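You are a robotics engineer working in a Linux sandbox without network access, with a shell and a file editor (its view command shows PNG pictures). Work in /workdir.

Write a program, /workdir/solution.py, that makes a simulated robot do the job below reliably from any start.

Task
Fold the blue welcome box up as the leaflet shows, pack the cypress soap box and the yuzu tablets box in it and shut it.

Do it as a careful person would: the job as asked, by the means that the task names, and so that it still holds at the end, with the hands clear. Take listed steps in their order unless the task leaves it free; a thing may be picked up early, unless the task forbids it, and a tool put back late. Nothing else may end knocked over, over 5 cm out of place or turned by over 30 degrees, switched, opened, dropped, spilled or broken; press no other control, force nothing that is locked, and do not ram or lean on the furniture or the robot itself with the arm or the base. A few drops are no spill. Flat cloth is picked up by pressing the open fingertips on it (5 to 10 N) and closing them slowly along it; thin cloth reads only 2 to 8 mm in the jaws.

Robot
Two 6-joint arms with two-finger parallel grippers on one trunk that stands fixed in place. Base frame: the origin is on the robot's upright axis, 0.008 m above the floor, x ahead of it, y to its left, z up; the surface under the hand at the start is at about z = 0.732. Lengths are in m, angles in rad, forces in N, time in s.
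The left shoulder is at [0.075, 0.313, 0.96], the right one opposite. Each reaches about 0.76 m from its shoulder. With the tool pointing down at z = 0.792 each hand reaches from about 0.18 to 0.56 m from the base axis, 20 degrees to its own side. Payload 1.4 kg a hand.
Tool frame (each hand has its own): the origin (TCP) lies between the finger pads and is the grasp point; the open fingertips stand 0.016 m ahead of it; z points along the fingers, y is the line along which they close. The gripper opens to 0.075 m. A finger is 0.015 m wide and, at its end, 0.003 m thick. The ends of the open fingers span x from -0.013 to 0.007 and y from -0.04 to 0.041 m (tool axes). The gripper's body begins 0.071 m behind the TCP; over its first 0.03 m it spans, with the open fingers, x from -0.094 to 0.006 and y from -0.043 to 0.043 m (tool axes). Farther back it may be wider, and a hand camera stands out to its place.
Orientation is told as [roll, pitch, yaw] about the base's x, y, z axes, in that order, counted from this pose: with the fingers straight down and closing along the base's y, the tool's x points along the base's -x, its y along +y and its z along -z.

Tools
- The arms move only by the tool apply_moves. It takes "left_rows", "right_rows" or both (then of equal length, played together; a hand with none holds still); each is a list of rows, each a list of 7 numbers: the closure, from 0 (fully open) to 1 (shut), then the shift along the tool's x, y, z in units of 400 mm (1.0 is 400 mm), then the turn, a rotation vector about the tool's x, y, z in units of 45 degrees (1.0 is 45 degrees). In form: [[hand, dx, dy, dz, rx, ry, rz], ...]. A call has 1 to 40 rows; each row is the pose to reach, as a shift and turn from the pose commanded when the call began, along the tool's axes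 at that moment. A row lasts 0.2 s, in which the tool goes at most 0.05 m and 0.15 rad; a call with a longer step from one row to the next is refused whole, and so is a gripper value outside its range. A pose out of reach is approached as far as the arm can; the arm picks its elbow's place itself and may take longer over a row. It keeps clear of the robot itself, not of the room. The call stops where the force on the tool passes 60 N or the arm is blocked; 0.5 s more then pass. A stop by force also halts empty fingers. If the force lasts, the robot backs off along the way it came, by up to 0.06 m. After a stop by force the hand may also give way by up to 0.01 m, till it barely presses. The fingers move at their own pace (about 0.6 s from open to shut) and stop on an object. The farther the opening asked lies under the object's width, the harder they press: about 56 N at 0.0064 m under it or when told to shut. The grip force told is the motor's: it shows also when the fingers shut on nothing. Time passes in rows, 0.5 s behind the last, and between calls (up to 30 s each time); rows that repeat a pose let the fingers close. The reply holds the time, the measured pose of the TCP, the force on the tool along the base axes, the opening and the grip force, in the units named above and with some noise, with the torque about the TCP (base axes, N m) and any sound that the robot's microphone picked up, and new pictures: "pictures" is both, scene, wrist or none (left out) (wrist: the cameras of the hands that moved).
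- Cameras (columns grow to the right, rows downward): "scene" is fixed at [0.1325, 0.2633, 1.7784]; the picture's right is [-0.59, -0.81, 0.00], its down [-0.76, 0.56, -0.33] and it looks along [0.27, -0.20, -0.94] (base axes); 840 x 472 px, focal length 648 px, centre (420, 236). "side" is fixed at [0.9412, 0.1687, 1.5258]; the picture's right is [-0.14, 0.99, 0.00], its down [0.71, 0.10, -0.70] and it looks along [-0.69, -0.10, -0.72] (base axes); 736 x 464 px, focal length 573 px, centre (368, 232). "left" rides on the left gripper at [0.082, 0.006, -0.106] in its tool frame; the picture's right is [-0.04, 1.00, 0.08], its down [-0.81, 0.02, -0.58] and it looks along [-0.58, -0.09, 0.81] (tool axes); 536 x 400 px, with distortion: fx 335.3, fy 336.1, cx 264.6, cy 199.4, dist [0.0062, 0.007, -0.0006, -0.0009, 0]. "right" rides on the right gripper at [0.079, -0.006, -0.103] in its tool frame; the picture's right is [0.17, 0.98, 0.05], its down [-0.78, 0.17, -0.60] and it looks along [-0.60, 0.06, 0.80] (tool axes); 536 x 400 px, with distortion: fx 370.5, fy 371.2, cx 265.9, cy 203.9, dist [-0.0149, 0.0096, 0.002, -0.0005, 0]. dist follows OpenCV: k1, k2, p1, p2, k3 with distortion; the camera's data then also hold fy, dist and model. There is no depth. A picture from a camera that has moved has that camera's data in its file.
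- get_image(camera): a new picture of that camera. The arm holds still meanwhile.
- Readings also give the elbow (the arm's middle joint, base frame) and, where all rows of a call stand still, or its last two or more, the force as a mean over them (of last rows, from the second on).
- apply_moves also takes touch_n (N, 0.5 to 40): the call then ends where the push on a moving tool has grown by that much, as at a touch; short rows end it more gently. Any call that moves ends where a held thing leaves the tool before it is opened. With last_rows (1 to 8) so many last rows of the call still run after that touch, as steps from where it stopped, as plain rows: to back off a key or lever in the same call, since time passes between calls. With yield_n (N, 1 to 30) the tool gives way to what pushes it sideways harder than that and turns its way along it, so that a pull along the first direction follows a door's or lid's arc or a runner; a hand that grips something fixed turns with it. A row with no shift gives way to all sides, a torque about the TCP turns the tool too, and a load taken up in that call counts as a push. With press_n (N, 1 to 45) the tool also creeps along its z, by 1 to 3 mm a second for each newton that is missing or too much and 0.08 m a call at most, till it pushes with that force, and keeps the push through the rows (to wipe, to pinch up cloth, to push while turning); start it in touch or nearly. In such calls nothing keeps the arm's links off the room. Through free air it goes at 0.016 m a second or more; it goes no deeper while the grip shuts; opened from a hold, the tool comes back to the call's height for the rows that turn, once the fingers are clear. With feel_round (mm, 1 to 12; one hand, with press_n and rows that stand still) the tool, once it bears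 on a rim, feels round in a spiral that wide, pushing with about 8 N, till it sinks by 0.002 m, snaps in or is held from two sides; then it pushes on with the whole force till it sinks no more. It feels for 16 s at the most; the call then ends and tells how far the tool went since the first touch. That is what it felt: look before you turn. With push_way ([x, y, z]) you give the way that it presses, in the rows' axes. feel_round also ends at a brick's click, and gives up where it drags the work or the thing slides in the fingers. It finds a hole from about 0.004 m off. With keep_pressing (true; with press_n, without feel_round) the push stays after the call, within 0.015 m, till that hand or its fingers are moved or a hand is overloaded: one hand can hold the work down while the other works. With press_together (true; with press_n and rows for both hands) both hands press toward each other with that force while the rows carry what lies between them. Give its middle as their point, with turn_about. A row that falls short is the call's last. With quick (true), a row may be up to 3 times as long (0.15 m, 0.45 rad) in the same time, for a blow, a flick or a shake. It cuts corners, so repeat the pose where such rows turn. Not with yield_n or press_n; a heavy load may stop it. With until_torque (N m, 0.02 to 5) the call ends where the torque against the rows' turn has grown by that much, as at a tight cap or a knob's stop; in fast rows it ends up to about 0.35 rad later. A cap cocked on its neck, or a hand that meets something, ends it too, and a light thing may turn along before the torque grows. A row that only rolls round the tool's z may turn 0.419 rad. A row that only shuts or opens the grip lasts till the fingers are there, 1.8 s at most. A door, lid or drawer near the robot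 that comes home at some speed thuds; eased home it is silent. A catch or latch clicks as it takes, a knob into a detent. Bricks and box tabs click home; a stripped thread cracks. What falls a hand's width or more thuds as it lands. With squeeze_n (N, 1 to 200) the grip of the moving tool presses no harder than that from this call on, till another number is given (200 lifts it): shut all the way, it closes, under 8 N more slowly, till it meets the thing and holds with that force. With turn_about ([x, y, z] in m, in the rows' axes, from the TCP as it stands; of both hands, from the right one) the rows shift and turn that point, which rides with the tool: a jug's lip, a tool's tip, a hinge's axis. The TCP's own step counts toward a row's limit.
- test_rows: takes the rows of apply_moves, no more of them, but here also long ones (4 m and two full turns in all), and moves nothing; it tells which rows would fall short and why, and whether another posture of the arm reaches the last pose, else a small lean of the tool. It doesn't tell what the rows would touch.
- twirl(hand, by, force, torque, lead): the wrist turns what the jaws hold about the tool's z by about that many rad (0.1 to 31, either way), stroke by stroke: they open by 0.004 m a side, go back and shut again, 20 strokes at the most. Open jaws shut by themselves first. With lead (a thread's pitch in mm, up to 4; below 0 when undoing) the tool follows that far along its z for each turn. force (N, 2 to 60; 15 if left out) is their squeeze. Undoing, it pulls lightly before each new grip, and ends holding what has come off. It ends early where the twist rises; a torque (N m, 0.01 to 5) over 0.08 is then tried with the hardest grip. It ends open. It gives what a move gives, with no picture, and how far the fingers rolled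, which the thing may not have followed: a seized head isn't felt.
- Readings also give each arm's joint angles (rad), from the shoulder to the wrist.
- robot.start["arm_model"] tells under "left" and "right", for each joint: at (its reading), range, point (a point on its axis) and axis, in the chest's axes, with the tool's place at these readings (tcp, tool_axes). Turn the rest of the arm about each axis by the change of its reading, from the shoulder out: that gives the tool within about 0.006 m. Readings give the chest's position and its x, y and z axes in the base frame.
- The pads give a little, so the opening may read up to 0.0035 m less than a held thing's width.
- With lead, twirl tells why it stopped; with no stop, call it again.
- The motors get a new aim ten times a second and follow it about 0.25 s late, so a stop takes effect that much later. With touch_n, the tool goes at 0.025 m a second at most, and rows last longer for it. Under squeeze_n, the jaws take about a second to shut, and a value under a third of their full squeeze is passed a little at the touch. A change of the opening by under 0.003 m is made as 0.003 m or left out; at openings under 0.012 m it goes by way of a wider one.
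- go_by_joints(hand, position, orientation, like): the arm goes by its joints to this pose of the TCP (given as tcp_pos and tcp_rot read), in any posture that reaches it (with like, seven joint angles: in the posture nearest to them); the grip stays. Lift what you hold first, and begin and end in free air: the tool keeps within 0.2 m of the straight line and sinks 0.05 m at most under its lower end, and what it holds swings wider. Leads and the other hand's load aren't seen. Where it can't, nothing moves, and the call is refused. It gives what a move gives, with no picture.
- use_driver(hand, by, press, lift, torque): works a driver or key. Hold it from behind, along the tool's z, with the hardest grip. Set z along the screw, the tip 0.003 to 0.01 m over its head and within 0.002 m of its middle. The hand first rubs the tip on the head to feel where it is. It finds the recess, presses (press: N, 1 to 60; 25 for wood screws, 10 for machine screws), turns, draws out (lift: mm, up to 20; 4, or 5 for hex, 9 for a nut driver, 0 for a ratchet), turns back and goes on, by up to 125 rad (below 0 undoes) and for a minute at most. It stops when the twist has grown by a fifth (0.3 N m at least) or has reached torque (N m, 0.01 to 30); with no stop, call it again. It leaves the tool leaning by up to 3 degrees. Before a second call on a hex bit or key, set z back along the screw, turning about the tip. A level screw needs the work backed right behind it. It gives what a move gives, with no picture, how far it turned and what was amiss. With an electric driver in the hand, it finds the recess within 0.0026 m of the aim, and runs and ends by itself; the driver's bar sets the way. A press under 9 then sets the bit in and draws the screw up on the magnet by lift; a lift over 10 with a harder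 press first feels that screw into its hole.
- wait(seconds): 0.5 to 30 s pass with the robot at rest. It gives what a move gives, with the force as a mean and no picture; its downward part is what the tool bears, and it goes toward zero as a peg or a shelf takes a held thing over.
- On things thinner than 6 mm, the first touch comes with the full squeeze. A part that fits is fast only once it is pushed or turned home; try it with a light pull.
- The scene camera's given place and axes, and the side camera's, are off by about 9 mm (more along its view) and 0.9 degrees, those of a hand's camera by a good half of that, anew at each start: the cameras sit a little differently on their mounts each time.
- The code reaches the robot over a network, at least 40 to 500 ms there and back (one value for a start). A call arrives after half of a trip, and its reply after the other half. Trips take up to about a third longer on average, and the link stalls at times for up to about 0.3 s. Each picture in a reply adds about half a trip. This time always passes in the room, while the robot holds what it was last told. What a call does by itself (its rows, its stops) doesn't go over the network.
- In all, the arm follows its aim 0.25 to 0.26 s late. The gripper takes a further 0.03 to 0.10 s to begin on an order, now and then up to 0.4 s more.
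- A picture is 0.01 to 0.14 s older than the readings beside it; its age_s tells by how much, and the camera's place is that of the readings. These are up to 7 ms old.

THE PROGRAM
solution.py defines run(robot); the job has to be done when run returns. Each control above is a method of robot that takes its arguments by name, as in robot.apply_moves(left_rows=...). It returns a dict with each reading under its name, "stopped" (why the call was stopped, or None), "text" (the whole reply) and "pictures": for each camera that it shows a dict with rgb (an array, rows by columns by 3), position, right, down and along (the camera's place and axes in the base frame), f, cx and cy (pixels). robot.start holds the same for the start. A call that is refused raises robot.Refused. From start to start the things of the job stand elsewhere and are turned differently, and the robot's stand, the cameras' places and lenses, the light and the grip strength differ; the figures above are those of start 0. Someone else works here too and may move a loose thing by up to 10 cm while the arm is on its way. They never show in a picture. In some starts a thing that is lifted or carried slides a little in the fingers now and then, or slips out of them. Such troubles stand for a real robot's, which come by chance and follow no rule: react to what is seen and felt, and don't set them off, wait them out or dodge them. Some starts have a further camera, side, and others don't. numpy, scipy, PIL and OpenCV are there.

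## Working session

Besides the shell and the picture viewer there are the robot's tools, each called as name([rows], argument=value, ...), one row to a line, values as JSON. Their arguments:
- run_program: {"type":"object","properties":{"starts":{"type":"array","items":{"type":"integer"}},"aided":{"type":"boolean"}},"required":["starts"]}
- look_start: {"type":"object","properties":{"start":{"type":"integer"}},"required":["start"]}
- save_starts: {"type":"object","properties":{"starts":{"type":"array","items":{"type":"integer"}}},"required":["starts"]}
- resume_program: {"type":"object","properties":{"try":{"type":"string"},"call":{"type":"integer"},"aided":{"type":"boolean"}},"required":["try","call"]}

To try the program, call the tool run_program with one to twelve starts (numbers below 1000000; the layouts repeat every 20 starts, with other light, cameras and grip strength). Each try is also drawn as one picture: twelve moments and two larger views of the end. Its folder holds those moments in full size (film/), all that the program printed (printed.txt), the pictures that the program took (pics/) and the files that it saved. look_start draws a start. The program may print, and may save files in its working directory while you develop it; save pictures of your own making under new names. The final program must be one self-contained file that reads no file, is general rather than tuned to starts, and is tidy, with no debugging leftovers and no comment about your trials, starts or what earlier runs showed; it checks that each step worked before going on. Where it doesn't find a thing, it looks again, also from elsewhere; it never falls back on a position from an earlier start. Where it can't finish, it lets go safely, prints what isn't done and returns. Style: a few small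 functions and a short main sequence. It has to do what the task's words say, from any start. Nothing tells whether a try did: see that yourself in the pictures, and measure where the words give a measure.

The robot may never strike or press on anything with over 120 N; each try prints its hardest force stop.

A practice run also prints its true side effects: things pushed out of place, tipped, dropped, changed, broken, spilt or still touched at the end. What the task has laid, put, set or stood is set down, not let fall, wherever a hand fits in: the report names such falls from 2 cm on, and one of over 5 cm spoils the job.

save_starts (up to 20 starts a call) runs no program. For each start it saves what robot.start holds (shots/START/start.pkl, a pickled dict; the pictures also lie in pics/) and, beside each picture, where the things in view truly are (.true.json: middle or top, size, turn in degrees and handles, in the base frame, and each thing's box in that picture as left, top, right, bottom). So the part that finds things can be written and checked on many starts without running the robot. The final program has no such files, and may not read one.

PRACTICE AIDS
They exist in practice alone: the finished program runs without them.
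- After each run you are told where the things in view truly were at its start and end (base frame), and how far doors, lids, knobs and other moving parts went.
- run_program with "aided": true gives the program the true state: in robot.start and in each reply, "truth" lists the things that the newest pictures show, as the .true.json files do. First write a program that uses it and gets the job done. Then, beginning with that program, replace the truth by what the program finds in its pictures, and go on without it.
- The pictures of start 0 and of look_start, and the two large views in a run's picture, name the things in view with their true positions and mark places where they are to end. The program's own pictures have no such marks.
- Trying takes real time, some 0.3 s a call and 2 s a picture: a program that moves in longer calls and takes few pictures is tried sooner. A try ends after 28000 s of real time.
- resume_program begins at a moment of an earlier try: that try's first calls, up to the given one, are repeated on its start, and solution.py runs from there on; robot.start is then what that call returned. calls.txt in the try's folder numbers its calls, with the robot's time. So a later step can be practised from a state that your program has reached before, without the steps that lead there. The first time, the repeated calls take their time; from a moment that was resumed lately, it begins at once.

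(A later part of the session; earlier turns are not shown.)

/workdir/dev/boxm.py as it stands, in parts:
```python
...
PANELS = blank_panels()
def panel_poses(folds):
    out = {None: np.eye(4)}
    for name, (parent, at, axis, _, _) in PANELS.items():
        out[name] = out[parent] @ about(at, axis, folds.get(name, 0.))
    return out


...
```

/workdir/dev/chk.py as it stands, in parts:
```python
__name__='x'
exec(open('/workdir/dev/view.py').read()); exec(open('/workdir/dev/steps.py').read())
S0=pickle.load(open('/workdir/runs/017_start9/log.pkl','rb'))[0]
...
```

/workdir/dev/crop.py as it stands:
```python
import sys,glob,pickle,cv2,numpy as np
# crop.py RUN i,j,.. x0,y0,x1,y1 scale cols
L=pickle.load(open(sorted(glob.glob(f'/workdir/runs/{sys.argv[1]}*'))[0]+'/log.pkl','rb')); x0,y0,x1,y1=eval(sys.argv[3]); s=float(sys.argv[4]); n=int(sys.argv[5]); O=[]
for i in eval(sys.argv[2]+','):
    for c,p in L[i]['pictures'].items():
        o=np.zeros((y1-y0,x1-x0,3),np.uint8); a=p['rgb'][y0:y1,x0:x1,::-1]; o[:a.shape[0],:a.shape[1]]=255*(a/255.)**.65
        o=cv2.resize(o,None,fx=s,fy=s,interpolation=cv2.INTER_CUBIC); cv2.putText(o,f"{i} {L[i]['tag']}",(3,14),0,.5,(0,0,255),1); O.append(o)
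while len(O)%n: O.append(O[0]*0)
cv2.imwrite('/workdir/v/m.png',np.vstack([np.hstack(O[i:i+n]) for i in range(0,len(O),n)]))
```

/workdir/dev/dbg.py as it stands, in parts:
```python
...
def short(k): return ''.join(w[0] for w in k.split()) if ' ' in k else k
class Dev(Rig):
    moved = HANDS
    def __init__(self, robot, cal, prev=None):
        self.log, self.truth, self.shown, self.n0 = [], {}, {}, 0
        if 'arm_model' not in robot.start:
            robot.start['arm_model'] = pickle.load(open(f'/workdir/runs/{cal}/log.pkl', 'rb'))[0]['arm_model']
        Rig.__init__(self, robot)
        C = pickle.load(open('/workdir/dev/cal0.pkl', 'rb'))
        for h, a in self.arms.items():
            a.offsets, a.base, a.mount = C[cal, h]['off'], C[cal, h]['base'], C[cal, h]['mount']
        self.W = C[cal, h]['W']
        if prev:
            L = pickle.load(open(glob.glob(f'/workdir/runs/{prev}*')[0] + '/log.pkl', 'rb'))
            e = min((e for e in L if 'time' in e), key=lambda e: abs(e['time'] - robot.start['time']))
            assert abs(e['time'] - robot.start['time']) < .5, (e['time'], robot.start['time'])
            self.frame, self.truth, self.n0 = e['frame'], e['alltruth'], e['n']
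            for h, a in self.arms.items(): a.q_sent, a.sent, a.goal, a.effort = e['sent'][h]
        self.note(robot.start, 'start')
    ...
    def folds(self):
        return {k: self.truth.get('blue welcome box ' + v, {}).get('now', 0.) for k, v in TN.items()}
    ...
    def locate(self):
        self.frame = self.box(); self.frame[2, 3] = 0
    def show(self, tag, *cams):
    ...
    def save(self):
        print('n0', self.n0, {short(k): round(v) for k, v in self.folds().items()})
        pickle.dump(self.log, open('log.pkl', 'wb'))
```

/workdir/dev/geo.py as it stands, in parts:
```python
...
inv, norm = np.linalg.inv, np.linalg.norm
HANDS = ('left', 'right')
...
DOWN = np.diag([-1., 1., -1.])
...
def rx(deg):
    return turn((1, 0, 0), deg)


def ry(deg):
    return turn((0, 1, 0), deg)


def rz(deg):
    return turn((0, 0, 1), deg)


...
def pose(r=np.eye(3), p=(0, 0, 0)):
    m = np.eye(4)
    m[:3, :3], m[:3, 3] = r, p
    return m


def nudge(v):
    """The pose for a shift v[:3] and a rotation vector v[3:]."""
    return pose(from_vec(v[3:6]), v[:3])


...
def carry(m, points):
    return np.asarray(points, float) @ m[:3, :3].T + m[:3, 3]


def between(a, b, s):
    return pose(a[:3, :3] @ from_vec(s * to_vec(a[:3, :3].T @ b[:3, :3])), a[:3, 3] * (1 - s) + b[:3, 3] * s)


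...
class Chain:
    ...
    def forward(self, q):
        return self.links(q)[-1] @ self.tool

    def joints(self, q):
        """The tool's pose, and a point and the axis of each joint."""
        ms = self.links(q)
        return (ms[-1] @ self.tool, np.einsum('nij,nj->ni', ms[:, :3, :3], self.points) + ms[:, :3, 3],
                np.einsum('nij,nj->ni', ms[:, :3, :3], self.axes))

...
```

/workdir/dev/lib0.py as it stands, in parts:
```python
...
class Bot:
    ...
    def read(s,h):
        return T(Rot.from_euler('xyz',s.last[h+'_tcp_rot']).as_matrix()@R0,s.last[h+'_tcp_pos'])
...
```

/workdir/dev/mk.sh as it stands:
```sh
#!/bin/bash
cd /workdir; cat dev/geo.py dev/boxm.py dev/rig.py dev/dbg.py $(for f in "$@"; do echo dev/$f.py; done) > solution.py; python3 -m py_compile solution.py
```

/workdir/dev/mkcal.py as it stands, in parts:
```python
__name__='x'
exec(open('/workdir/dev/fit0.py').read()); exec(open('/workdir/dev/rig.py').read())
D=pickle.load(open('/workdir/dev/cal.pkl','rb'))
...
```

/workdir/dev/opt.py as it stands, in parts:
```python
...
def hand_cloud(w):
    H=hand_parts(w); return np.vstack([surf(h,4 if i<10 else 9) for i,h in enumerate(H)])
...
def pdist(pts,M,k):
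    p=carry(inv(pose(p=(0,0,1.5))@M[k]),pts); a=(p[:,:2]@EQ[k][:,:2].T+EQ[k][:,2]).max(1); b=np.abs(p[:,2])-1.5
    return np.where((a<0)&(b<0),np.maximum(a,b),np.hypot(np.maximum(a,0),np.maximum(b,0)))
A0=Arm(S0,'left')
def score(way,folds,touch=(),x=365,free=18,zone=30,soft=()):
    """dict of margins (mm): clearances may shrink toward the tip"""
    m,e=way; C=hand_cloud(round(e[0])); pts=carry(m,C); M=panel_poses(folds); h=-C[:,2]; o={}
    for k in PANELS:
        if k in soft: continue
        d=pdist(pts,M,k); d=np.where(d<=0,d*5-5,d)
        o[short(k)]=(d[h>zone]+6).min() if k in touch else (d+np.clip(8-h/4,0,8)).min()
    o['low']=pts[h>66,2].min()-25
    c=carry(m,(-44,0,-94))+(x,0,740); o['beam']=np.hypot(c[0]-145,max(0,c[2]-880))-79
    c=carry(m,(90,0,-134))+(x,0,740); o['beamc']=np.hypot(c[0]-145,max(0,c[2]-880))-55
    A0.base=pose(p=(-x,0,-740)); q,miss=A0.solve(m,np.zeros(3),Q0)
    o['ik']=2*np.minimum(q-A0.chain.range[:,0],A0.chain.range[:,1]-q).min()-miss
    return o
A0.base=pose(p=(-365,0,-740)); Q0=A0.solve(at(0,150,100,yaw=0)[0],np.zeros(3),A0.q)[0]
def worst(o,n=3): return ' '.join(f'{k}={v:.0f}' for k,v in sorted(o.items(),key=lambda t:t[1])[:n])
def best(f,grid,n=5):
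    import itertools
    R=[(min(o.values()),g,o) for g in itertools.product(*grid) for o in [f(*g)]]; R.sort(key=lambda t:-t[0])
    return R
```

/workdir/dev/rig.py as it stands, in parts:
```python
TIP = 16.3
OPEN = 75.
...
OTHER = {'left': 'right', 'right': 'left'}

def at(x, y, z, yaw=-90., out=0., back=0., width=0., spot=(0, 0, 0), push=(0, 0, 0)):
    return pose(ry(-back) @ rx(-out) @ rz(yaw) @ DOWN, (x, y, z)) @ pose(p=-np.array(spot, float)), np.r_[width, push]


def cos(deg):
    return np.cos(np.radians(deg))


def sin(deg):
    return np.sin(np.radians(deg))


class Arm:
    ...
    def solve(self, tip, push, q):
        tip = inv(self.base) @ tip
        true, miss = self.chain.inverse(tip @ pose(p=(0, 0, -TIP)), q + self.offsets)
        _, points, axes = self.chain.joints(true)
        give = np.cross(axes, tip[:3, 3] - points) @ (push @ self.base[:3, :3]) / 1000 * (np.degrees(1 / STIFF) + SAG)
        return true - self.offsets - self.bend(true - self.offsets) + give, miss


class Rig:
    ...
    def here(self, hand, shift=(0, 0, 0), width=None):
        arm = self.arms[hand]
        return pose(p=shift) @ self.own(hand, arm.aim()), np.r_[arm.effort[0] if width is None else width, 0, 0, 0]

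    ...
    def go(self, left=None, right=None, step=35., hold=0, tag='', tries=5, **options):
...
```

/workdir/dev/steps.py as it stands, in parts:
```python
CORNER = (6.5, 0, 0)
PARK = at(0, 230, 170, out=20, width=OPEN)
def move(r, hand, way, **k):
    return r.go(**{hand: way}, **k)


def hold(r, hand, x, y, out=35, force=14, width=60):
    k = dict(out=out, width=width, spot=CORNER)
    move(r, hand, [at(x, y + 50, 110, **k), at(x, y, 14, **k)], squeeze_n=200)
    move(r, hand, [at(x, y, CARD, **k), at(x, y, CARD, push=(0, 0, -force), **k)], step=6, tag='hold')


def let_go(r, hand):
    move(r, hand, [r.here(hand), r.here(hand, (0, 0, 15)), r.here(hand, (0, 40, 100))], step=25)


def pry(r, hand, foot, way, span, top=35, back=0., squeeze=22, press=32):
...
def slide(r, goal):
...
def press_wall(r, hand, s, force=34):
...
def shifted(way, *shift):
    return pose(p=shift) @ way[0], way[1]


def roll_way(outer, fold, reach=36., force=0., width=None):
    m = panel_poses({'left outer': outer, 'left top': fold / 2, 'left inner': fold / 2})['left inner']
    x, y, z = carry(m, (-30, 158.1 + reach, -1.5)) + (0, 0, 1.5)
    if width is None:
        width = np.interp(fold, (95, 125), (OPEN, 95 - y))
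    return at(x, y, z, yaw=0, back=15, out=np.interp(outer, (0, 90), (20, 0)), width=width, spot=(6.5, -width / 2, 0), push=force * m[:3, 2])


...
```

```bash
cd /workdir
python3 - <<'E'
s=open('dev/steps.py').read()
s=s.replace("""def hold(r, hand, x, y, out=35, force=14, width=60):
    k = dict(out=out, width=width, spot=CORNER)""","""def hold(r, hand, x, y, out=35, force=14, width=60, back=0):
    k = dict(out=out, width=width, spot=CORNER, back=back)""")
a=s.index("def roll_way")
s=s[:a]+'''def right_walls(r, hand):
    k = dict(out=25, spot=CORNER)
    way = [at(-85, 100, 110, **k), at(-85, 60, 45, **k)]
    move(r, hand, way + [at(-50, 60, 45, push=(3, 0, 0), **k)], tag='front', pictures='scene')
    move(r, hand, way[::-1] + [PARK], tag='off', pictures='scene')
    way = [at(150, 200, 120, **k), at(150, 130, 45, **k), at(150, 50, 45, **k)]
    move(r, hand, way + [at(75, 50, 45, **k)], tag='back', pictures='scene')
    move(r, hand, way[::-1] + [PARK], tag='off', pictures='scene')


def roll_way(outer, fold, reach=36., force=0., width=None):
    m = panel_poses({'left outer': outer, 'left top': 10, 'left inner': fold - 10})['left inner']
    x, y, z = carry(m, (-30, 158.1 + reach, -1.5)) + (0, 0, 1.5)
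    if width is None:
        width = np.interp(fold, (95, 125), (OPEN, 96 - y))
    return at(x, y, z, yaw=0, back=15, out=np.interp(outer, (0, 90), (20, 0)), width=width, spot=(6.5, -width / 2, 0), push=force * m[:3, 2])


def roll_side(r, hand):
    r.locate()
    pry(r, hand, (-36, 155), (0, 1), 59.6, 30, squeeze=18)
    r.locate()
    def edge(y, z, force=0.):
        return at(-30, y, z, yaw=0, back=15, out=20, spot=CORNER, push=(0, -force, 0))
    def p(z, w, f=0, y=96):
        return at(-30, y - w / 2, z, yaw=0, back=15, width=w, spot=(6.5, 0, 0), push=(0, 0, -f))
    move(r, hand, [edge(224, 60), edge(224, 2)], squeeze_n=200, tag='at')
    move(r, hand, [edge(213, 2, 3)] + [edge(158 + 56 * cos(a), 56 * sin(a) - 6, 3) for a in (25, 40, 55, 70)], step=15, tag='70')
    move(r, hand, [edge(200, 35), edge(222, 22), edge(222, 2)], tag='again')
    move(r, hand, [edge(211, 2, 3)] + [edge(158 + 56 * cos(a), 56 * sin(a) - 22, 3) for a in (30, 45, 60, 75)] + [roll_way(0, 90, force=2, width=0)], tag='0,90')
    move(r, hand, [roll_way(o, 90, force=2.5, width=o / 90 * OPEN) for o in (15, 30, 45, 60, 75, 90)], tag='90,90')
    move(r, hand, [roll_way(90, f, force=2) for f in (100, 110, 120, 130)], tag='90,130')
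    move(r, hand, [p(35, 26, 4), p(25, 26, 6)], tag='a', pictures='wrist')
    move(r, hand, [p(12, 22, 6)], tag='b', pictures='wrist')
    for s in (10, 20, 35):
        m, e = p(10, 9, 4); e[0] = 0
        move(r, hand, (m, e), hold=8, squeeze_n=s, tag=f'sq{s}', pictures='wrist')
    move(r, hand, p(10, 30, 0, 105), hold=4, squeeze_n=200, tag='open', pictures='wrist')
'''
open('dev/steps.py','w').write(s)
E
cat > dev/e4.py <<'E'

def run(robot):
    r=Dev(robot,'005_start9','032')
    try:
        r.show('go','scene'); r.locate()
        hold(r,'left',0,42,35,20,50,15)
        right_walls(r,'right')
        let_go(r,'left'); r.locate()
        slide(r,r.W@pose(p=(415,0,747.5))); r.locate()
        hold(r,'left',0,130,40,26,64)
        roll_side(r,'right')
        r.show('end','scene')
    finally: r.save()
E
dev/mk.sh steps e4
```

```text
(no output)
```

resume_program(try="032_start9", call=81, aided=true)

```text
start 9: the program ran to its end; ended at 274 s after 32 calls; force stops 0; side effects: the hand isn't clear of welcome box; picture: runs/033_start9/film.png
truly, at the start (base frame, m): blue welcome box middle [0.345, 0.054, 0.749], turned -93.0 degrees; cypress soap box middle [0.515, -0.247, 0.757], turned 140.0 degrees; blue welcome box inside top [0.349, 0.054, 0.751], turned -93.0 degrees; yuzu tablets box middle [0.573, 0.34, 0.756], turned 129.0 degrees; blue welcome box left inner wall middle [0.356, 0.24, 0.749], turned to -0.0 degrees (shut 90.0, open 0.0); blue welcome box right inner wall middle [0.334, -0.132, 0.749], turned to -0.0 degrees (shut 90.0, open 0.0); blue welcome box left wall top middle [0.354, 0.208, 0.749], turned to -0.0 degrees (shut 90.0, open 0.0); blue welcome box right wall top middle [0.336, -0.101, 0.749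], turned to -0.0 degrees (shut 90.0, open 0.0); blue welcome box left front ear middle [0.273, 0.171, 0.749], turned to -0.0 degrees (shut 90.0, open 0.0); blue welcome box left outer wall middle [0.352, 0.176, 0.749], turned to -0.0 degrees (shut 90.0, open 0.0); blue welcome box right outer wall middle [0.338, -0.068, 0.749], turned to -0.0 degrees (shut 90.0, open 0.0); blue welcome box right front ear middle [0.26, -0.054, 0.749], turned to -0.0 degrees (shut 90.0, open 0.0); blue welcome box right back ear middle [0.418, -0.063, 0.749], turned to 0.0 degrees (shut 90.0, open 0.0); blue welcome box left back ear middle [0.431, 0.161, 0.749], turned to 0.0 degrees (shut 90.0, open 0.0)
truly, at the end (base frame, m): blue welcome box middle [0.412, 0.015, 0.749], turned -86.0 degrees; cypress soap box middle [0.515, -0.247, 0.757], turned 140.0 degrees; blue welcome box inside top [0.416, 0.016, 0.751], turned -86.0 degrees; yuzu tablets box middle [0.573, 0.34, 0.756], turned 129.0 degrees; blue welcome box right front ear middle [0.384, -0.078, 0.781], turned to 85.6 degrees (shut 90.0, open 0.0); blue welcome box left outer wall middle [0.404, 0.138, 0.749], turned to -0.0 degrees (shut 90.0, open 0.0); blue welcome box left wall top middle [0.401, 0.17, 0.749], turned to 0.3 degrees (shut 90.0, open 0.0); blue welcome box left back ear middle [0.441, 0.11, 0.781], turned to 83.9 degrees (shut 90.0, open 0.0); blue welcome box right outer wall middle [0.421, -0.107, 0.75], turned to 1.5 degrees (shut 90.0, open 0.0); blue welcome box left inner wall middle [0.399, 0.201, 0.749], turned to -0.0 degrees (shut 90.0, open 0.0); blue welcome box left front ear middle [0.371, 0.104, 0.781], turned to 85.4 degrees (shut 90.0, open 0.0); blue welcome box right back ear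 middle [0.454, -0.074, 0.781], turned to 84.3 degrees (shut 90.0, open 0.0); blue welcome box right wall top middle [0.423, -0.139, 0.751], turned to 4.9 degrees (shut 90.0, open 0.0); blue welcome box front wall middle [0.355, 0.011, 0.777], turned to 78.6 degrees (shut 90.0, open 0.0); blue welcome box right inner wall middle [0.425, -0.159, 0.774], turned to 45.6 degrees (shut 90.0, open 0.0); blue welcome box left lid wing middle [0.479, 0.124, 0.855], turned to -1.4 degrees (shut 90.0, open 0.0)
truly, parts that move: blue welcome box left inner wall turns from 90 (shut) to 0 (open) degrees: -0 at the start, -0 to -0 on the way, -0 at the end; blue welcome box right inner wall turns from 90 (shut) to 0 (open) degrees: -0 at the start, -0 to 46.2 on the way, 45.6 at the end; blue welcome box left wall top turns from 90 (shut) to 0 (open) degrees: -0 at the start, -0 to 0.3 on the way, 0.3 at the end; blue welcome box right wall top turns from 90 (shut) to 0 (open) degrees: -0 at the start, -1.3 to 11.4 on the way, 4.9 at the end; blue welcome box left front ear turns from 90 (shut) to 0 (open) degrees: -0 at the start, -12.4 to 151.8 on the way, 85.4 at the end; blue welcome box left outer wall turns from 90 (shut) to 0 (open) degrees: -0 at the start, -0 to 0.1 on the way, -0 at the end; blue welcome box right outer wall turns from 90 (shut) to 0 (open) degrees: -0 at the start, -0 to 2 on the way, 1.5 at the end; blue welcome box right front ear turns from 90 (shut) to 0 (open) degrees: -0 at the start, -12.4 to 152.6 on the way, 85.6 at the end
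#1 go: front=82 back=76 lid=-2 lfe=86 lbe=84 rfe=86 rbe=85 || l -1,79,105 e-1,2,-2 r 0,231,169 e0,1,-1
#3 hold: front=78 lfe=81 | box -1,-2,0,1,0| l -2,35,8 e-1,-2,1
#4 front: lfe=54 | box 5,-2,0,4,0| r -55,58,51 e-5,4,3
#5 off:  | box 5,-2,0,4,0| r 0,231,169 e0,1,-1
#6 back: back=93 lid=2 lfe=66 | box 3,-3,0,2,0| r 91,47,47 e16,3,-1
#7 off: back=87 | box 3,-3,0,2,0| r 1,232,170 e1,2,0
#12 slid: lfe=68 | box -3,4,0,-1,0| l -2,131,81 e-2,1,-3 r -2,130,83 e-2,0,-1
#14 hold:  || l -5,128,0 e-5,3,-7
#17 shut:  || r -40,186,-3 e-4,1,-4 w58
  ! 18 tilt the right forearm leant on something, up to 29 N
  ! 18 tilt stopped in row 13 (right hand): the arm was blocked (forearm on something outside); the commanded pose is now the measured one
#18 tilt: back=82 ri=6 | box 5,14,0,2,0| r -23,174,16 e0,0,0 w43
#19 off:  | box 3,13,0,1,0| r -37,186,102 e-1,-1,-8
#20 at:  || r -24,224,3 e0,0,-1
#21 70: lfe=75 | box 2,15,0,-1,0| r -27,170,43 e-3,-7,-5
#22 again:  | box 2,15,0,-1,0| r -22,222,2 e1,0,-1
#23 0,90: lfe=91 rt=11 ri=19 | box 3,26,0,-1,0| r -25,180,29 e-1,20,-11
#24 90,90: lbe=88 ro=2 rt=5 ri=46 | box 3,25,0,0,0| r -26,95,58 e-2,2,-11
#25 90,130: lfe=86 lbe=84 rfe=71 | box 2,21,0,0,0| r -25,89,35 e-2,9,-11
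#26 a: rfe=68 | box 0,17,0,0,0| r -32,89,8 e-8,6,-18
#27 b:  | box -1,15,0,1,0| r -31,91,5 e-8,6,-9
#28 sq10: back=78 rfe=86 | box -3,6,0,3,0| r -27,89,5 e-3,-3,-7 w3
#29 sq20:  | box -3,6,0,3,0| r -27,89,5 e-3,-3,-7 w3
#30 sq35:  | box -3,6,0,3,0| r -27,89,5 e-3,-3,-7 w2
#31 open:  | box -3,-2,0,4,0| r -24,90,5 e0,0,-6
#32 end:  | box -3,-2,0,4,0| r -24,90,5 e0,0,-6
n0 80 {'front': 79, 'back': 78, 'lid': 1, 'tuck': -1, 'lfe': 85, 'lbe': 84, 'lo': 0, 'lt': 0, 'li': 0, 'lw': -1, 'rfe': 86, 'rbe': 84, 'ro': 2, 'rt': 5, 'ri': 46, 'rw': 0}
```

```bash
cd /workdir && python3 - <<'E'
s=open('dev/opt.py').read()
a=s.index("def score"); b=s.index("A0.base=pose(p=(-365")
s=s[:a]+'''def tube(a,b,r):
    d=(b-a)/norm(b-a); u=np.cross(d,[.3,.5,.81]); u/=norm(u); v=np.cross(d,u); t=np.arange(16)*np.pi/8; ring=np.outer(np.cos(t),u)+np.outer(np.sin(t),v)
    return np.vstack([p+r*ring for p in np.linspace(a,b,int(norm(b-a)/10)+2)]+[b+r/2*ring,b[None]])
def score(way,folds,touch=(),x=365,free=18,zone=30,soft=()):
    """dict of margins (mm): clearances may shrink toward the tip"""
    m,e=way; C=hand_cloud(round(e[0])); pts=carry(m,C); M=panel_poses(folds); h=-C[:,2]; o={}
    A0.base=pose(p=(-x,0,-740)); q,miss=A0.solve(m,np.zeros(3),Q0); qc,_=A0.solve(m,e[1:],q)
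    _,p,ax=A0.chain.joints(q); p=carry(A0.base,p); c=carry(m,(-44,0,-186)); a=ax[4]*np.sign(ax[4]@(p[4]-c))
    X=np.vstack([tube(c+30*a,c+92*a,31),tube(c,p[3],28),tube(p[3],p[2],28)]); pts=np.vstack([pts,X]); h=np.r_[h,np.full(len(X),200)]
    for k in PANELS:
        if k in soft: continue
        d=pdist(pts,M,k); d=np.where(d<=0,d*5-5,d)
        o[short(k)]=(d[h>zone]+6).min() if k in touch else (d+np.clip(8-h/4,0,8)).min()
    o['low']=pts[h>66,2].min()-25
    mc=A0.base@A0.chain.forward(qc)@pose(p=(0,0,TIP))
    for n,pt,rad in(('beam',(-44,0,-94),79),('beamc',(90,0,-134),55)):
        o[n]=min(np.hypot(c[0]-145,max(0,c[2]-880,800-c[2]))-rad for s in(0,.33,.67,1) for c in [carry(between(m,mc,s),pt)+(x,0,740)])
    o['ik']=2*min(np.minimum(k-A0.chain.range[:,0],A0.chain.range[:,1]-k).min() for k in(q,qc))-miss-4
    return o
'''+s[b:]
open('dev/opt.py','w').write(s)
s=open('dev/rig.py').read()
s=s.replace("""width=0., spot=(0, 0, 0), push=(0, 0, 0)):
    return pose(ry(-back) @ rx(-out) @ rz(yaw) @ DOWN, (x, y, z))""","""width=0., spot=(0, 0, 0), push=(0, 0, 0), lean=0.):
    return pose(ry(-back) @ rx(-out) @ rz(yaw) @ ry(-lean) @ DOWN, (x, y, z))""")
open('dev/rig.py','w').write(s)
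E
cat > dev/t.py <<'E'
exec(open('/workdir/dev/opt.py').read())
F={'back':88,'front':88,**{f'{h} {n} ear':85 for h in HANDS for n in('front','back')}}
print('pry')
for x in(370,390,410):
  for fx,b in((-36,12),(-36,16),(-36,20),(-25,20),(-20,24)):
    print(x,fx,b,' | '.join(worst(score(at(fx,149,3,yaw=0,lean=b,out=-t,width=66,spot=(6.5,-33,0),push=(0,0,-32)),F,('left outer','left top'),x,soft=('left inner',)),2) for t in(0,20,35)))
print('hold')
for y in(115,130):
  R=best(lambda yaw,l,w:score(at(0,y,3,yaw=yaw,lean=l*-np.sign(yaw),width=w,spot=(6.5 if yaw<0 else -5,0,0),push=(0,0,-22)),dict(F,back=95),('left outer','left top'),385),((-90,-80,-70,65,75,85),(10,20,30,38),(40,60)))
  for _,g,o in R[:6]: print(y,g,worst(o))
E
python3 dev/t.py
```

```text
pry
370 -36 12 beamc=-11 lw=9 | tuck=-8 beamc=0 | lfe=-12 lid=-11
370 -36 16 beamc=-24 lw=15 | beamc=-12 tuck=7 | lfe=-12 front=-11
370 -36 20 beamc=-37 lw=21 | beamc=-24 front=10 | beamc=-14 lfe=-12
370 -25 20 beamc=-27 lw=10 | beamc=-14 tuck=8 | lfe=-12 front=-11
370 -20 24 beamc=-35 lw=12 | beamc=-21 lfe=10 | lfe=-12 front=-12
390 -36 12 beamc=7 lw=9 | tuck=-12 lid=7 | lfe=-12 lbe=-11
390 -36 16 beamc=-6 lw=15 | beamc=6 tuck=7 | lfe=-12 front=-11
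390 -36 20 beamc=-19 lw=21 | beamc=-6 front=10 | lfe=-12 front=-11
390 -25 20 beamc=-10 lw=10 | beamc=3 tuck=9 | lfe=-12 front=-11
390 -20 24 beamc=-18 lw=12 | beamc=-4 lfe=10 | lfe=-12 front=-12
410 -36 12 lw=9 beamc=25 | tuck=-9 lw=8 | lfe=-12 tuck=-12
410 -36 16 beamc=12 lw=15 | tuck=6 front=10 | lfe=-12 front=-11
410 -36 20 beamc=-2 lw=21 | front=10 lfe=11 | lfe=-12 front=-11
410 -25 20 beamc=8 lw=10 | tuck=8 lw=10 | lfe=-12 front=-11
410 -20 24 beamc=-0 lw=12 | lfe=10 front=11 | lfe=-12 front=-12
hold
115 (85, 20, 40) lw=5 low=12 lbe=16
115 (85, 20, 60) lw=5 low=12 lbe=16
115 (75, 20, 40) lw=1 low=12 lbe=13
115 (75, 20, 60) lw=1 lbe=11 low=12
115 (65, 30, 40) low=-7 lbe=10 lw=10
115 (65, 30, 60) low=-7 lbe=-3 lw=10
130 (75, 20, 40) low=12 lw=12 li=14
130 (75, 20, 60) low=12 lw=12 li=13
130 (85, 20, 40) low=12 li=15 lw=19
130 (85, 20, 60) low=12 li=15 lw=19
130 (65, 20, 40) lw=6 low=12 li=13
130 (65, 20, 60) lw=6 low=12 li=12
```

```bash
cd /workdir && python3 - <<'E'
s=open('dev/steps.py').read()
a=s.index("def right_walls")
s=s[:a]+'''def grip_way(x=-53., z=25., width=0., force=0.):
    return at(x, 45, z, out=30, width=width, push=(0, 0, -force))


def grip_front(r, hand):
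    x = -51.5 - 45 * cos(r.folds()['front'])
    move(r, hand, [shifted(grip_way(x, width=30), 0, 50, 90), grip_way(x, width=30)], squeeze_n=200)
    move(r, hand, grip_way(x), hold=3, squeeze_n=30)
    move(r, hand, grip_way(force=10), tag='grip', pictures='scene')


def right_back(r, hand):
    k = dict(out=25, spot=CORNER)
    way = [at(150, 200, 120, **k), at(150, 130, 45, **k), at(150, 50, 45, **k)]
    move(r, hand, way + [at(75, 50, 45, **k)], tag='back', pictures='scene', squeeze_n=200)
    move(r, hand, way[::-1] + [PARK], tag='off', pictures='scene')


def lift_way(a, force=0.):
    m = panel_poses({'left outer': a})['left outer']
    return at(*carry(m, (-30, 214.6, -1.5)) + (0, 0, 1.5), yaw=0, lean=15, out=min(45, 100 - a), spot=(6.5, -5.5, -22),
              push=force * (m[:3, 2] - (a < 55) * m[:3, 1]))


def roll_way(fold, force=0., reach=35.):
    m = panel_poses({'left outer': 90, 'left top': min(75, .8 * fold), 'left inner': fold - min(75, .8 * fold)})['left inner']
    x, y, z = carry(m, (-30, 158.1 + reach, -2)) + (0, 0, 1.5)
    width = max(0, np.interp(fold, (80, 140), (112, 97)) - y)
    return at(x, y, z, yaw=0, lean=15, out=np.interp(fold, (0, 60), (10, 0)), width=width, spot=(6.5, -width / 2, 0), push=force * m[:3, 2])


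def roll_side(r, hand):
    def p(z, w, f=0, y=96):
        return at(-30, y - w / 2, z, yaw=0, lean=15, width=w, spot=(6.5, 0, 0), push=(0, 0, -f))
    first = lift_way(11)
    r.go(**{OTHER[hand]: grip_way(z=55), hand: [shifted(first, 0, 40, 80), shifted(first, 0, 40, 0)]}, tag='lifted', pictures='scene')
    move(r, hand, first, tag='under')
    r.go(**{OTHER[hand]: [grip_way(), grip_way(force=14)], hand: [lift_way(15, 1), lift_way(25, 1)]}, tag='25', pictures='scene')
    move(r, hand, [lift_way(a, 1) for a in (35, 45, 55)], tag='55', pictures='scene')
    move(r, hand, [lift_way(a, 1) for a in (65, 75, 85, 90)], tag='90', pictures='scene')
    move(r, hand, [roll_way(f, 2) for f in range(15, 91, 15)], tag='90,90', pictures='wrist')
    move(r, hand, [roll_way(f, 3) for f in range(105, 151, 15)], tag='90,150', pictures='wrist')
    move(r, hand, [p(25, 22, 4), p(12, 20, 6)], tag='b', pictures='wrist')
    for s in (10, 20, 35):
        m, e = p(10, 9, 4); e[0] = 0
        move(r, hand, (m, e), hold=8, squeeze_n=s, tag=f'sq{s}', pictures='wrist')
    move(r, hand, p(10, 30, 0, 105), hold=4, squeeze_n=200, tag='open', pictures='wrist')
'''
open('dev/steps.py','w').write(s)
E
cat > dev/t.py <<'E'
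exec(open('/workdir/dev/opt.py').read())
F={'back':88,'front':88,**{f'{h} {n} ear':85 for h in HANDS for n in('front','back')}}
x=372
print('grip',worst(score(grip_way(-55,width=30),F,('front',),x,soft=('front',))),worst(score(grip_way(force=14),F,('front',),x,soft=('front',))))
for a in(11,30,55,75,90): print(a,worst(score(lift_way(a,1),dict(F,**{'left outer':a}),('left inner',),x)))
for f in(30,60,90,120,150): print(f,worst(score(roll_way(f,2),dict(F,**{'left outer':90,'left top':min(75,.8*f),'left inner':f-min(75,.8*f)}),('left inner','left outer'),x)))
print(worst(score(at(-30,86,12,yaw=0,lean=15,width=20,spot=(6.5,0,0),push=(0,0,-6)),F,(),x),6))
E
python3 dev/t.py
```

```text
grip lfe=16 floor=27 tuck=28 lfe=14 tuck=26 floor=27
11 low=8 li=13 beamc=32
30 li=14 beamc=32 low=45
55 li=15 beamc=34 lt=42
75 li=15 lw=39 lt=42
90 tuck=12 li=15 lid=27
30 tuck=10 li=19 lid=27
60 tuck=10 lid=16 lw=25
90 lid=9 tuck=11 lw=13
120 lid=9 lw=9 tuck=11
150 lt=4 lfe=6 lid=8
tuck=0 lfe=1 lid=7 lw=7 lbe=8 front=9
```

```bash
cd /workdir && sed -i 's/lean=15/lean=18/g' dev/steps.py && cat > dev/e4.py <<'E'

def run(robot):
    r=Dev(robot,'005_start9','032')
    try:
        r.show('go','scene'); r.locate()
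        grip_front(r,'left')
        right_back(r,'right'); r.locate()
        roll_side(r,'right')
        r.show('end','scene')
    finally: r.save()
E
dev/mk.sh steps e4
```

```text
(no output)
```

resume_program(try="032_start9", call=81, aided=true)

```text
start 9: the program ran to its end; ended at 247 s after 21 calls; force stops 0; side effects: welcome box front is still touched; welcome box right inner is still touched; picture: runs/034_start9/film.png
truly, at the start (base frame, m): blue welcome box middle [0.345, 0.054, 0.749], turned -93.0 degrees; cypress soap box middle [0.515, -0.247, 0.757], turned 140.0 degrees; blue welcome box inside top [0.349, 0.054, 0.751], turned -93.0 degrees; yuzu tablets box middle [0.573, 0.34, 0.756], turned 129.0 degrees; blue welcome box left inner wall middle [0.356, 0.24, 0.749], turned to -0.0 degrees (shut 90.0, open 0.0); blue welcome box right inner wall middle [0.334, -0.132, 0.749], turned to -0.0 degrees (shut 90.0, open 0.0); blue welcome box left wall top middle [0.354, 0.208, 0.749], turned to -0.0 degrees (shut 90.0, open 0.0); blue welcome box right wall top middle [0.336, -0.101, 0.749], turned to -0.0 degrees (shut 90.0, open 0.0); blue welcome box left front ear middle [0.273, 0.171, 0.749], turned to -0.0 degrees (shut 90.0, open 0.0); blue welcome box left outer wall middle [0.352, 0.176, 0.749], turned to -0.0 degrees (shut 90.0, open 0.0); blue welcome box right outer wall middle [0.338, -0.068, 0.749], turned to -0.0 degrees (shut 90.0, open 0.0); blue welcome box right front ear middle [0.26, -0.054, 0.749], turned to -0.0 degrees (shut 90.0, open 0.0); blue welcome box right back ear middle [0.418, -0.063, 0.749], turned to 0.0 degrees (shut 90.0, open 0.0); blue welcome box left back ear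 middle [0.431, 0.161, 0.749], turned to 0.0 degrees (shut 90.0, open 0.0)
truly, at the end (base frame, m): blue welcome box middle [0.366, 0.023, 0.749], turned -93.0 degrees; cypress soap box middle [0.515, -0.247, 0.757], turned 140.0 degrees; blue welcome box inside top [0.37, 0.023, 0.751], turned -93.0 degrees; yuzu tablets box middle [0.573, 0.34, 0.756], turned 129.0 degrees; blue welcome box right front ear middle [0.332, -0.065, 0.776], turned to 89.4 degrees (shut 90.0, open 0.0); blue welcome box right outer wall middle [0.361, -0.071, 0.778], turned to 89.0 degrees (shut 90.0, open 0.0); blue welcome box right inner wall middle [0.362, -0.055, 0.78], turned to 66.8 degrees (shut 90.0, open 0.0); blue welcome box right wall top middle [0.361, -0.068, 0.807], turned to 94.0 degrees (shut 90.0, open 0.0); blue welcome box left front ear middle [0.343, 0.116, 0.776], turned to 85.6 degrees (shut 90.0, open 0.0); blue welcome box right back ear middle [0.392, -0.069, 0.778], turned to 89.3 degrees (shut 90.0, open 0.0); blue welcome box front wall middle [0.315, 0.026, 0.778], turned to 90.6 degrees (shut 90.0, open 0.0); blue welcome box left back ear middle [0.403, 0.113, 0.778], turned to 84.0 degrees (shut 90.0, open 0.0); blue welcome box left outer wall middle [0.373, 0.145, 0.75], turned to 0.9 degrees (shut 90.0, open 0.0); blue welcome box right lid wing middle [0.419, -0.083, 0.857], turned to -0.0 degrees (shut 90.0, open 0.0); blue welcome box back wall middle [0.42, 0.02, 0.778], turned to 85.6 degrees (shut 90.0, open 0.0); blue welcome box left wall top middle [0.375, 0.178, 0.75], turned to 0.1 degrees (shut 90.0, open 0.0)
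truly, parts that move: blue welcome box left inner wall turns from 90 (shut) to 0 (open) degrees: -0 at the start, -0 to -0 on the way, -0 at the end; blue welcome box right inner wall turns from 90 (shut) to 0 (open) degrees: -0 at the start, -0 to 74 on the way, 66.8 at the end; blue welcome box left wall top turns from 90 (shut) to 0 (open) degrees: -0 at the start, -0 to 0.1 on the way, 0.1 at the end; blue welcome box right wall top turns from 90 (shut) to 0 (open) degrees: -0 at the start, -0.4 to 94 on the way, 94 at the end; blue welcome box left front ear turns from 90 (shut) to 0 (open) degrees: -0 at the start, -0 to 85.6 on the way, 85.6 at the end; blue welcome box left outer wall turns from 90 (shut) to 0 (open) degrees: -0 at the start, -0 to 0.9 on the way, 0.9 at the end; blue welcome box right outer wall turns from 90 (shut) to 0 (open) degrees: -0 at the start, -0 to 89 on the way, 89 at the end; blue welcome box right front ear turns from 90 (shut) to 0 (open) degrees: -0 at the start, -0 to 89.4 on the way, 89.4 at the end
#1 go: front=82 back=76 lid=-2 lfe=86 lbe=84 rfe=86 rbe=85 || l -1,79,105 e-1,2,-2 r 0,231,169 e0,1,-1
#4 grip: front=90 | box -3,-1,0,0,0| l -55,45,25 e-2,0,0 w2
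#5 back: back=93 lid=3 | box -3,-1,0,0,0| r 80,44,50 e5,0,2
#6 off: back=87 | box -3,-1,0,0,0| r 1,230,169 e1,0,-1
#7 lifted: front=78 back=83 lid=1 | box -5,4,13,0,12| l -56,47,51 e-3,2,-4 w2 r -17,245,8 e0,1,2
#8 under:  | box -5,7,13,0,11| r -15,207,6 e2,3,0
#9 25: front=91 ro=10 rt=9 ri=8 | box -4,8,0,1,0| l -57,52,24 e-4,7,-1 w2 r -12,198,34 e5,4,0
#10 55: ro=42 | box -4,8,0,1,0| r -15,156,81 e2,1,-2
#11 90: rfe=89 rbe=87 ro=79 ri=7 | box -4,8,0,1,0| r -16,98,104 e1,2,1
#12 90,90: rbe=89 ro=88 rt=73 ri=13 | box -4,8,0,1,0| r -20,75,69 e3,-6,3
#13 90,150: rt=91 ri=59 | box -4,8,0,1,0| r -18,81,39 e5,-1,4
  ! 14 b stopped in row 2 (right hand): the held thing left the tool; the commanded pose is now the measured one
  ! 15 b stopped in row 1 (right hand): the held thing left the tool; the commanded pose is now the measured one
#16 b: back=86 rt=93 ri=69 | box -4,8,0,1,0| r -19,79,27 e5,-7,13
#17 sq10:  | box -4,8,0,1,0| r -19,79,27 e5,-12,15 w19
#18 sq20: rt=91 ri=72 | box -4,8,0,1,0| r -19,80,27 e5,-12,15 w19
#19 sq35: ri=74 | box -4,8,0,1,0| r -19,80,27 e5,-12,15 w18
#20 open: rt=94 ri=67 | box -4,8,0,1,0| r -19,81,21 e5,-9,9
#21 end:  | box -4,8,0,1,0| r -19,81,21 e5,-9,9
n0 80 {'front': 91, 'back': 86, 'lid': 1, 'tuck': 0, 'lfe': 86, 'lbe': 84, 'lo': 1, 'lt': 0, 'li': 0, 'lw': 1, 'rfe': 89, 'rbe': 89, 'ro': 89, 'rt': 94, 'ri': 67, 'rw': 0}
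```

```bash
cd /workdir && python3 dev/crop.py 034 13,16,19,20 120,60,420,360 2 4
```

```text
(no output)
```

View /workdir/v/m.png

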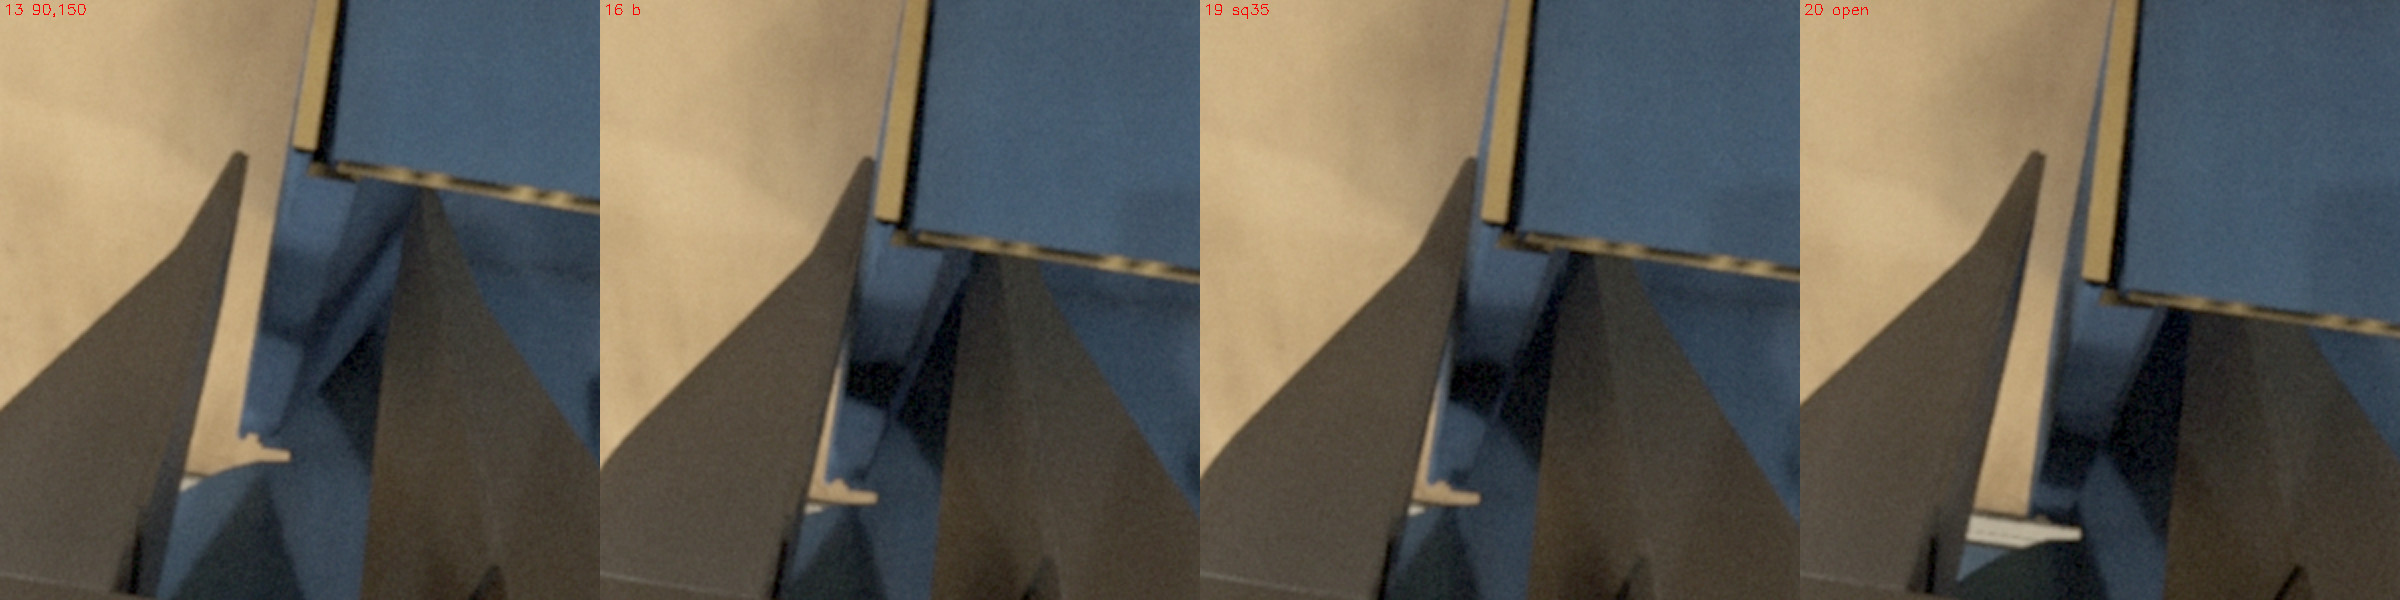

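```bash
cd /workdir
cat > dev/e4.py <<'E'

def run(robot):
    r=Dev(robot,'005_start9','034')
    try:
        hand='right'; r.locate()
        def p(z, w, f=0, y=96):
            return at(-26, y - w / 2, z, yaw=0, lean=18, width=w, spot=(6.5, 0, 0), push=(0, 0, -f))
        move(r, hand, [p(12, 31, 3), p(4, 31, 5)], hold=3, tag='b', pictures='wrist')
        for s in (10, 20, 35, 56):
            m, e = p(4, 12, 1); e[0] = 0
            move(r, hand, (m, e), hold=8, squeeze_n=s, tag=f'sq{s}', pictures='wrist')
        move(r, hand, p(6, 18, 0, 99), hold=4, squeeze_n=200, tag='open', pictures='wrist')
        move(r, hand, p(6, 34, 0, 99), hold=4, squeeze_n=200, tag='open', pictures='wrist')
    finally: r.save()
E
dev/mk.sh steps e4
```

```text
(no output)
```

resume_program(try="034_start9", call=102, aided=true)

```text
start 9: the program ran to its end; ended at 263 s after 7 calls; force stops 0; side effects: welcome box front is still touched; picture: runs/035_start9/film.png
truly, at the start (base frame, m): blue welcome box middle [0.345, 0.054, 0.749], turned -93.0 degrees; cypress soap box middle [0.515, -0.247, 0.757], turned 140.0 degrees; blue welcome box inside top [0.349, 0.054, 0.751], turned -93.0 degrees; yuzu tablets box middle [0.573, 0.34, 0.756], turned 129.0 degrees; blue welcome box left inner wall middle [0.356, 0.24, 0.749], turned to -0.0 degrees (shut 90.0, open 0.0); blue welcome box right inner wall middle [0.334, -0.132, 0.749], turned to -0.0 degrees (shut 90.0, open 0.0); blue welcome box left wall top middle [0.354, 0.208, 0.749], turned to -0.0 degrees (shut 90.0, open 0.0); blue welcome box right wall top middle [0.336, -0.101, 0.749], turned to -0.0 degrees (shut 90.0, open 0.0); blue welcome box left front ear middle [0.273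, 0.171, 0.749], turned to -0.0 degrees (shut 90.0, open 0.0); blue welcome box left outer wall middle [0.352, 0.176, 0.749], turned to -0.0 degrees (shut 90.0, open 0.0); blue welcome box right outer wall middle [0.338, -0.068, 0.749], turned to -0.0 degrees (shut 90.0, open 0.0); blue welcome box right front ear middle [0.26, -0.054, 0.749], turned to -0.0 degrees (shut 90.0, open 0.0); blue welcome box right back ear middle [0.418, -0.063, 0.749], turned to 0.0 degrees (shut 90.0, open 0.0); blue welcome box left back ear middle [0.431, 0.161, 0.749], turned to 0.0 degrees (shut 90.0, open 0.0)
truly, at the end (base frame, m): blue welcome box middle [0.366, 0.023, 0.749], turned -93.0 degrees; cypress soap box middle [0.515, -0.247, 0.757], turned 140.0 degrees; blue welcome box inside top [0.37, 0.023, 0.751], turned -93.0 degrees; yuzu tablets box middle [0.573, 0.34, 0.756], turned 129.0 degrees; blue welcome box right front ear middle [0.332, -0.065, 0.776], turned to 89.5 degrees (shut 90.0, open 0.0); blue welcome box right inner wall middle [0.361, -0.063, 0.78], turned to 101.7 degrees (shut 90.0, open 0.0); blue welcome box right outer wall middle [0.361, -0.07, 0.778], turned to 89.6 degrees (shut 90.0, open 0.0); blue welcome box right wall top middle [0.361, -0.067, 0.808], turned to 77.4 degrees (shut 90.0, open 0.0); blue welcome box left front ear middle [0.343, 0.116, 0.776], turned to 85.6 degrees (shut 90.0, open 0.0); blue welcome box front wall middle [0.315, 0.026, 0.778], turned to 90.6 degrees (shut 90.0, open 0.0); blue welcome box right back ear middle [0.392, -0.069, 0.778], turned to 89.4 degrees (shut 90.0, open 0.0); blue welcome box left back ear middle [0.403, 0.113, 0.778], turned to 84.0 degrees (shut 90.0, open 0.0); blue welcome box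 left outer wall middle [0.373, 0.145, 0.75], turned to 0.8 degrees (shut 90.0, open 0.0); blue welcome box back wall middle [0.42, 0.02, 0.778], turned to 85.4 degrees (shut 90.0, open 0.0); blue welcome box left wall top middle [0.375, 0.178, 0.75], turned to 0.1 degrees (shut 90.0, open 0.0); blue welcome box right lid wing middle [0.42, -0.083, 0.857], turned to -0.0 degrees (shut 90.0, open 0.0)
truly, parts that move: blue welcome box left inner wall turns from 90 (shut) to 0 (open) degrees: -0 at the start, -0 to -0 on the way, -0 at the end; blue welcome box right inner wall turns from 90 (shut) to 0 (open) degrees: -0 at the start, -0 to 104.5 on the way, 101.7 at the end; blue welcome box left wall top turns from 90 (shut) to 0 (open) degrees: -0 at the start, -0 to 0.1 on the way, 0.1 at the end; blue welcome box right wall top turns from 90 (shut) to 0 (open) degrees: -0 at the start, -0.4 to 94.2 on the way, 77.4 at the end; blue welcome box left front ear turns from 90 (shut) to 0 (open) degrees: -0 at the start, -0 to 85.6 on the way, 85.6 at the end; blue welcome box left outer wall turns from 90 (shut) to 0 (open) degrees: -0 at the start, -0 to 0.9 on the way, 0.8 at the end; blue welcome box right outer wall turns from 90 (shut) to 0 (open) degrees: -0 at the start, -0 to 89.9 on the way, 89.6 at the end; blue welcome box right front ear turns from 90 (shut) to 0 (open) degrees: -0 at the start, -0 to 89.5 on the way, 89.5 at the end
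#1 b: front=91 back=85 lfe=86 lbe=84 rfe=89 rbe=89 ro=89 rt=94 ri=66 || r -22,81,5 e-2,1,-1
#2 sq10: rt=87 ri=78 || r -20,84,5 e0,-6,-1 w24
#3 sq20: rt=72 ri=100 || r -21,86,5 e-1,-4,-1 w16
#4 sq35: rt=76 ri=104 || r -21,90,5 e-1,0,-1 w9
#5 sq56:  || r -21,90,5 e-1,0,-1 w9
#6 open:  || r -21,94,6 e-1,4,-2
#7 open: ri=102 || r -20,83,8 e0,1,0
n0 100 {'front': 91, 'back': 85, 'lid': 1, 'tuck': 0, 'lfe': 86, 'lbe': 84, 'lo': 1, 'lt': 0, 'li': 0, 'lw': 1, 'rfe': 90, 'rbe': 89, 'ro': 90, 'rt': 77, 'ri': 102, 'rw': 0}
```

```bash
cd /workdir
python3 - <<'E'
s=open('dev/steps.py').read()
a=s.index("    move(r, hand, [p(25, 22, 4)")
s=s[:a]+'''    move(r, hand, [p(20, 31, 3), p(4, 31, 5)], hold=3, tag='b')
    m, e = p(4, 12, 1); e[0] = 0
    move(r, hand, (m, e), hold=10, squeeze_n=40, tag='pinch', pictures='wrist')
    move(r, hand, [p(6, 30, 0, 105), p(90, 30, 0, 105)], squeeze_n=200, tag='open', pictures='wrist')
    seat(r, hand)


def seat(r, hand):
    def p(z, f=0):
        return at(-10, 89, z, back=15, push=(0, 0, -f))
    move(r, hand, [p(95), p(70)], squeeze_n=200)
    for f in (8, 16, 25):
        move(r, hand, [p(61, f)], step=6, hold=3, tag=f'seat{f}', pictures='wrist')
    move(r, hand, [p(61), p(100), PARK], tag='off', pictures='scene')
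'''
s=s.replace("roll_way(f, 3) for f in range(105, 151, 15)","roll_way(f, 3) for f in range(105, 136, 15)")
open('dev/steps.py','w').write(s)
s=open('dev/dbg.py').read()
s=s.replace("prev=None):","prev=None, call=0):").replace("e['alltruth'], e['n']","e['alltruth'], call").replace("< .5, (e['time']","< 1.5, (e['time']")
open('dev/dbg.py','w').write(s)
E
cat > dev/e4.py <<'E'

def run(robot):
    r=Dev(robot,'005_start9','035',109)
    try:
        r.locate()
        move(r,'right',[r.here('right',(0,7,0)),r.here('right',(0,7,90))])
        seat(r,'right')
        move(r,'left',grip_way(),hold=2)
        move(r,'left',[grip_way(width=30)]*3+[shifted(grip_way(width=30),0,50,90),PARK],squeeze_n=200)
        r.show('go','scene'); r.locate()
        grip_front(r,'right'); r.locate()
        roll_side(r,'left')
        move(r,'right',grip_way(),hold=2)
        move(r,'right',[grip_way(width=30)]*3+[shifted(grip_way(width=30),0,50,90),PARK],squeeze_n=200,tag='end',pictures='scene')
    finally: r.save()
E
dev/mk.sh steps e4
```

```text
(no output)
```

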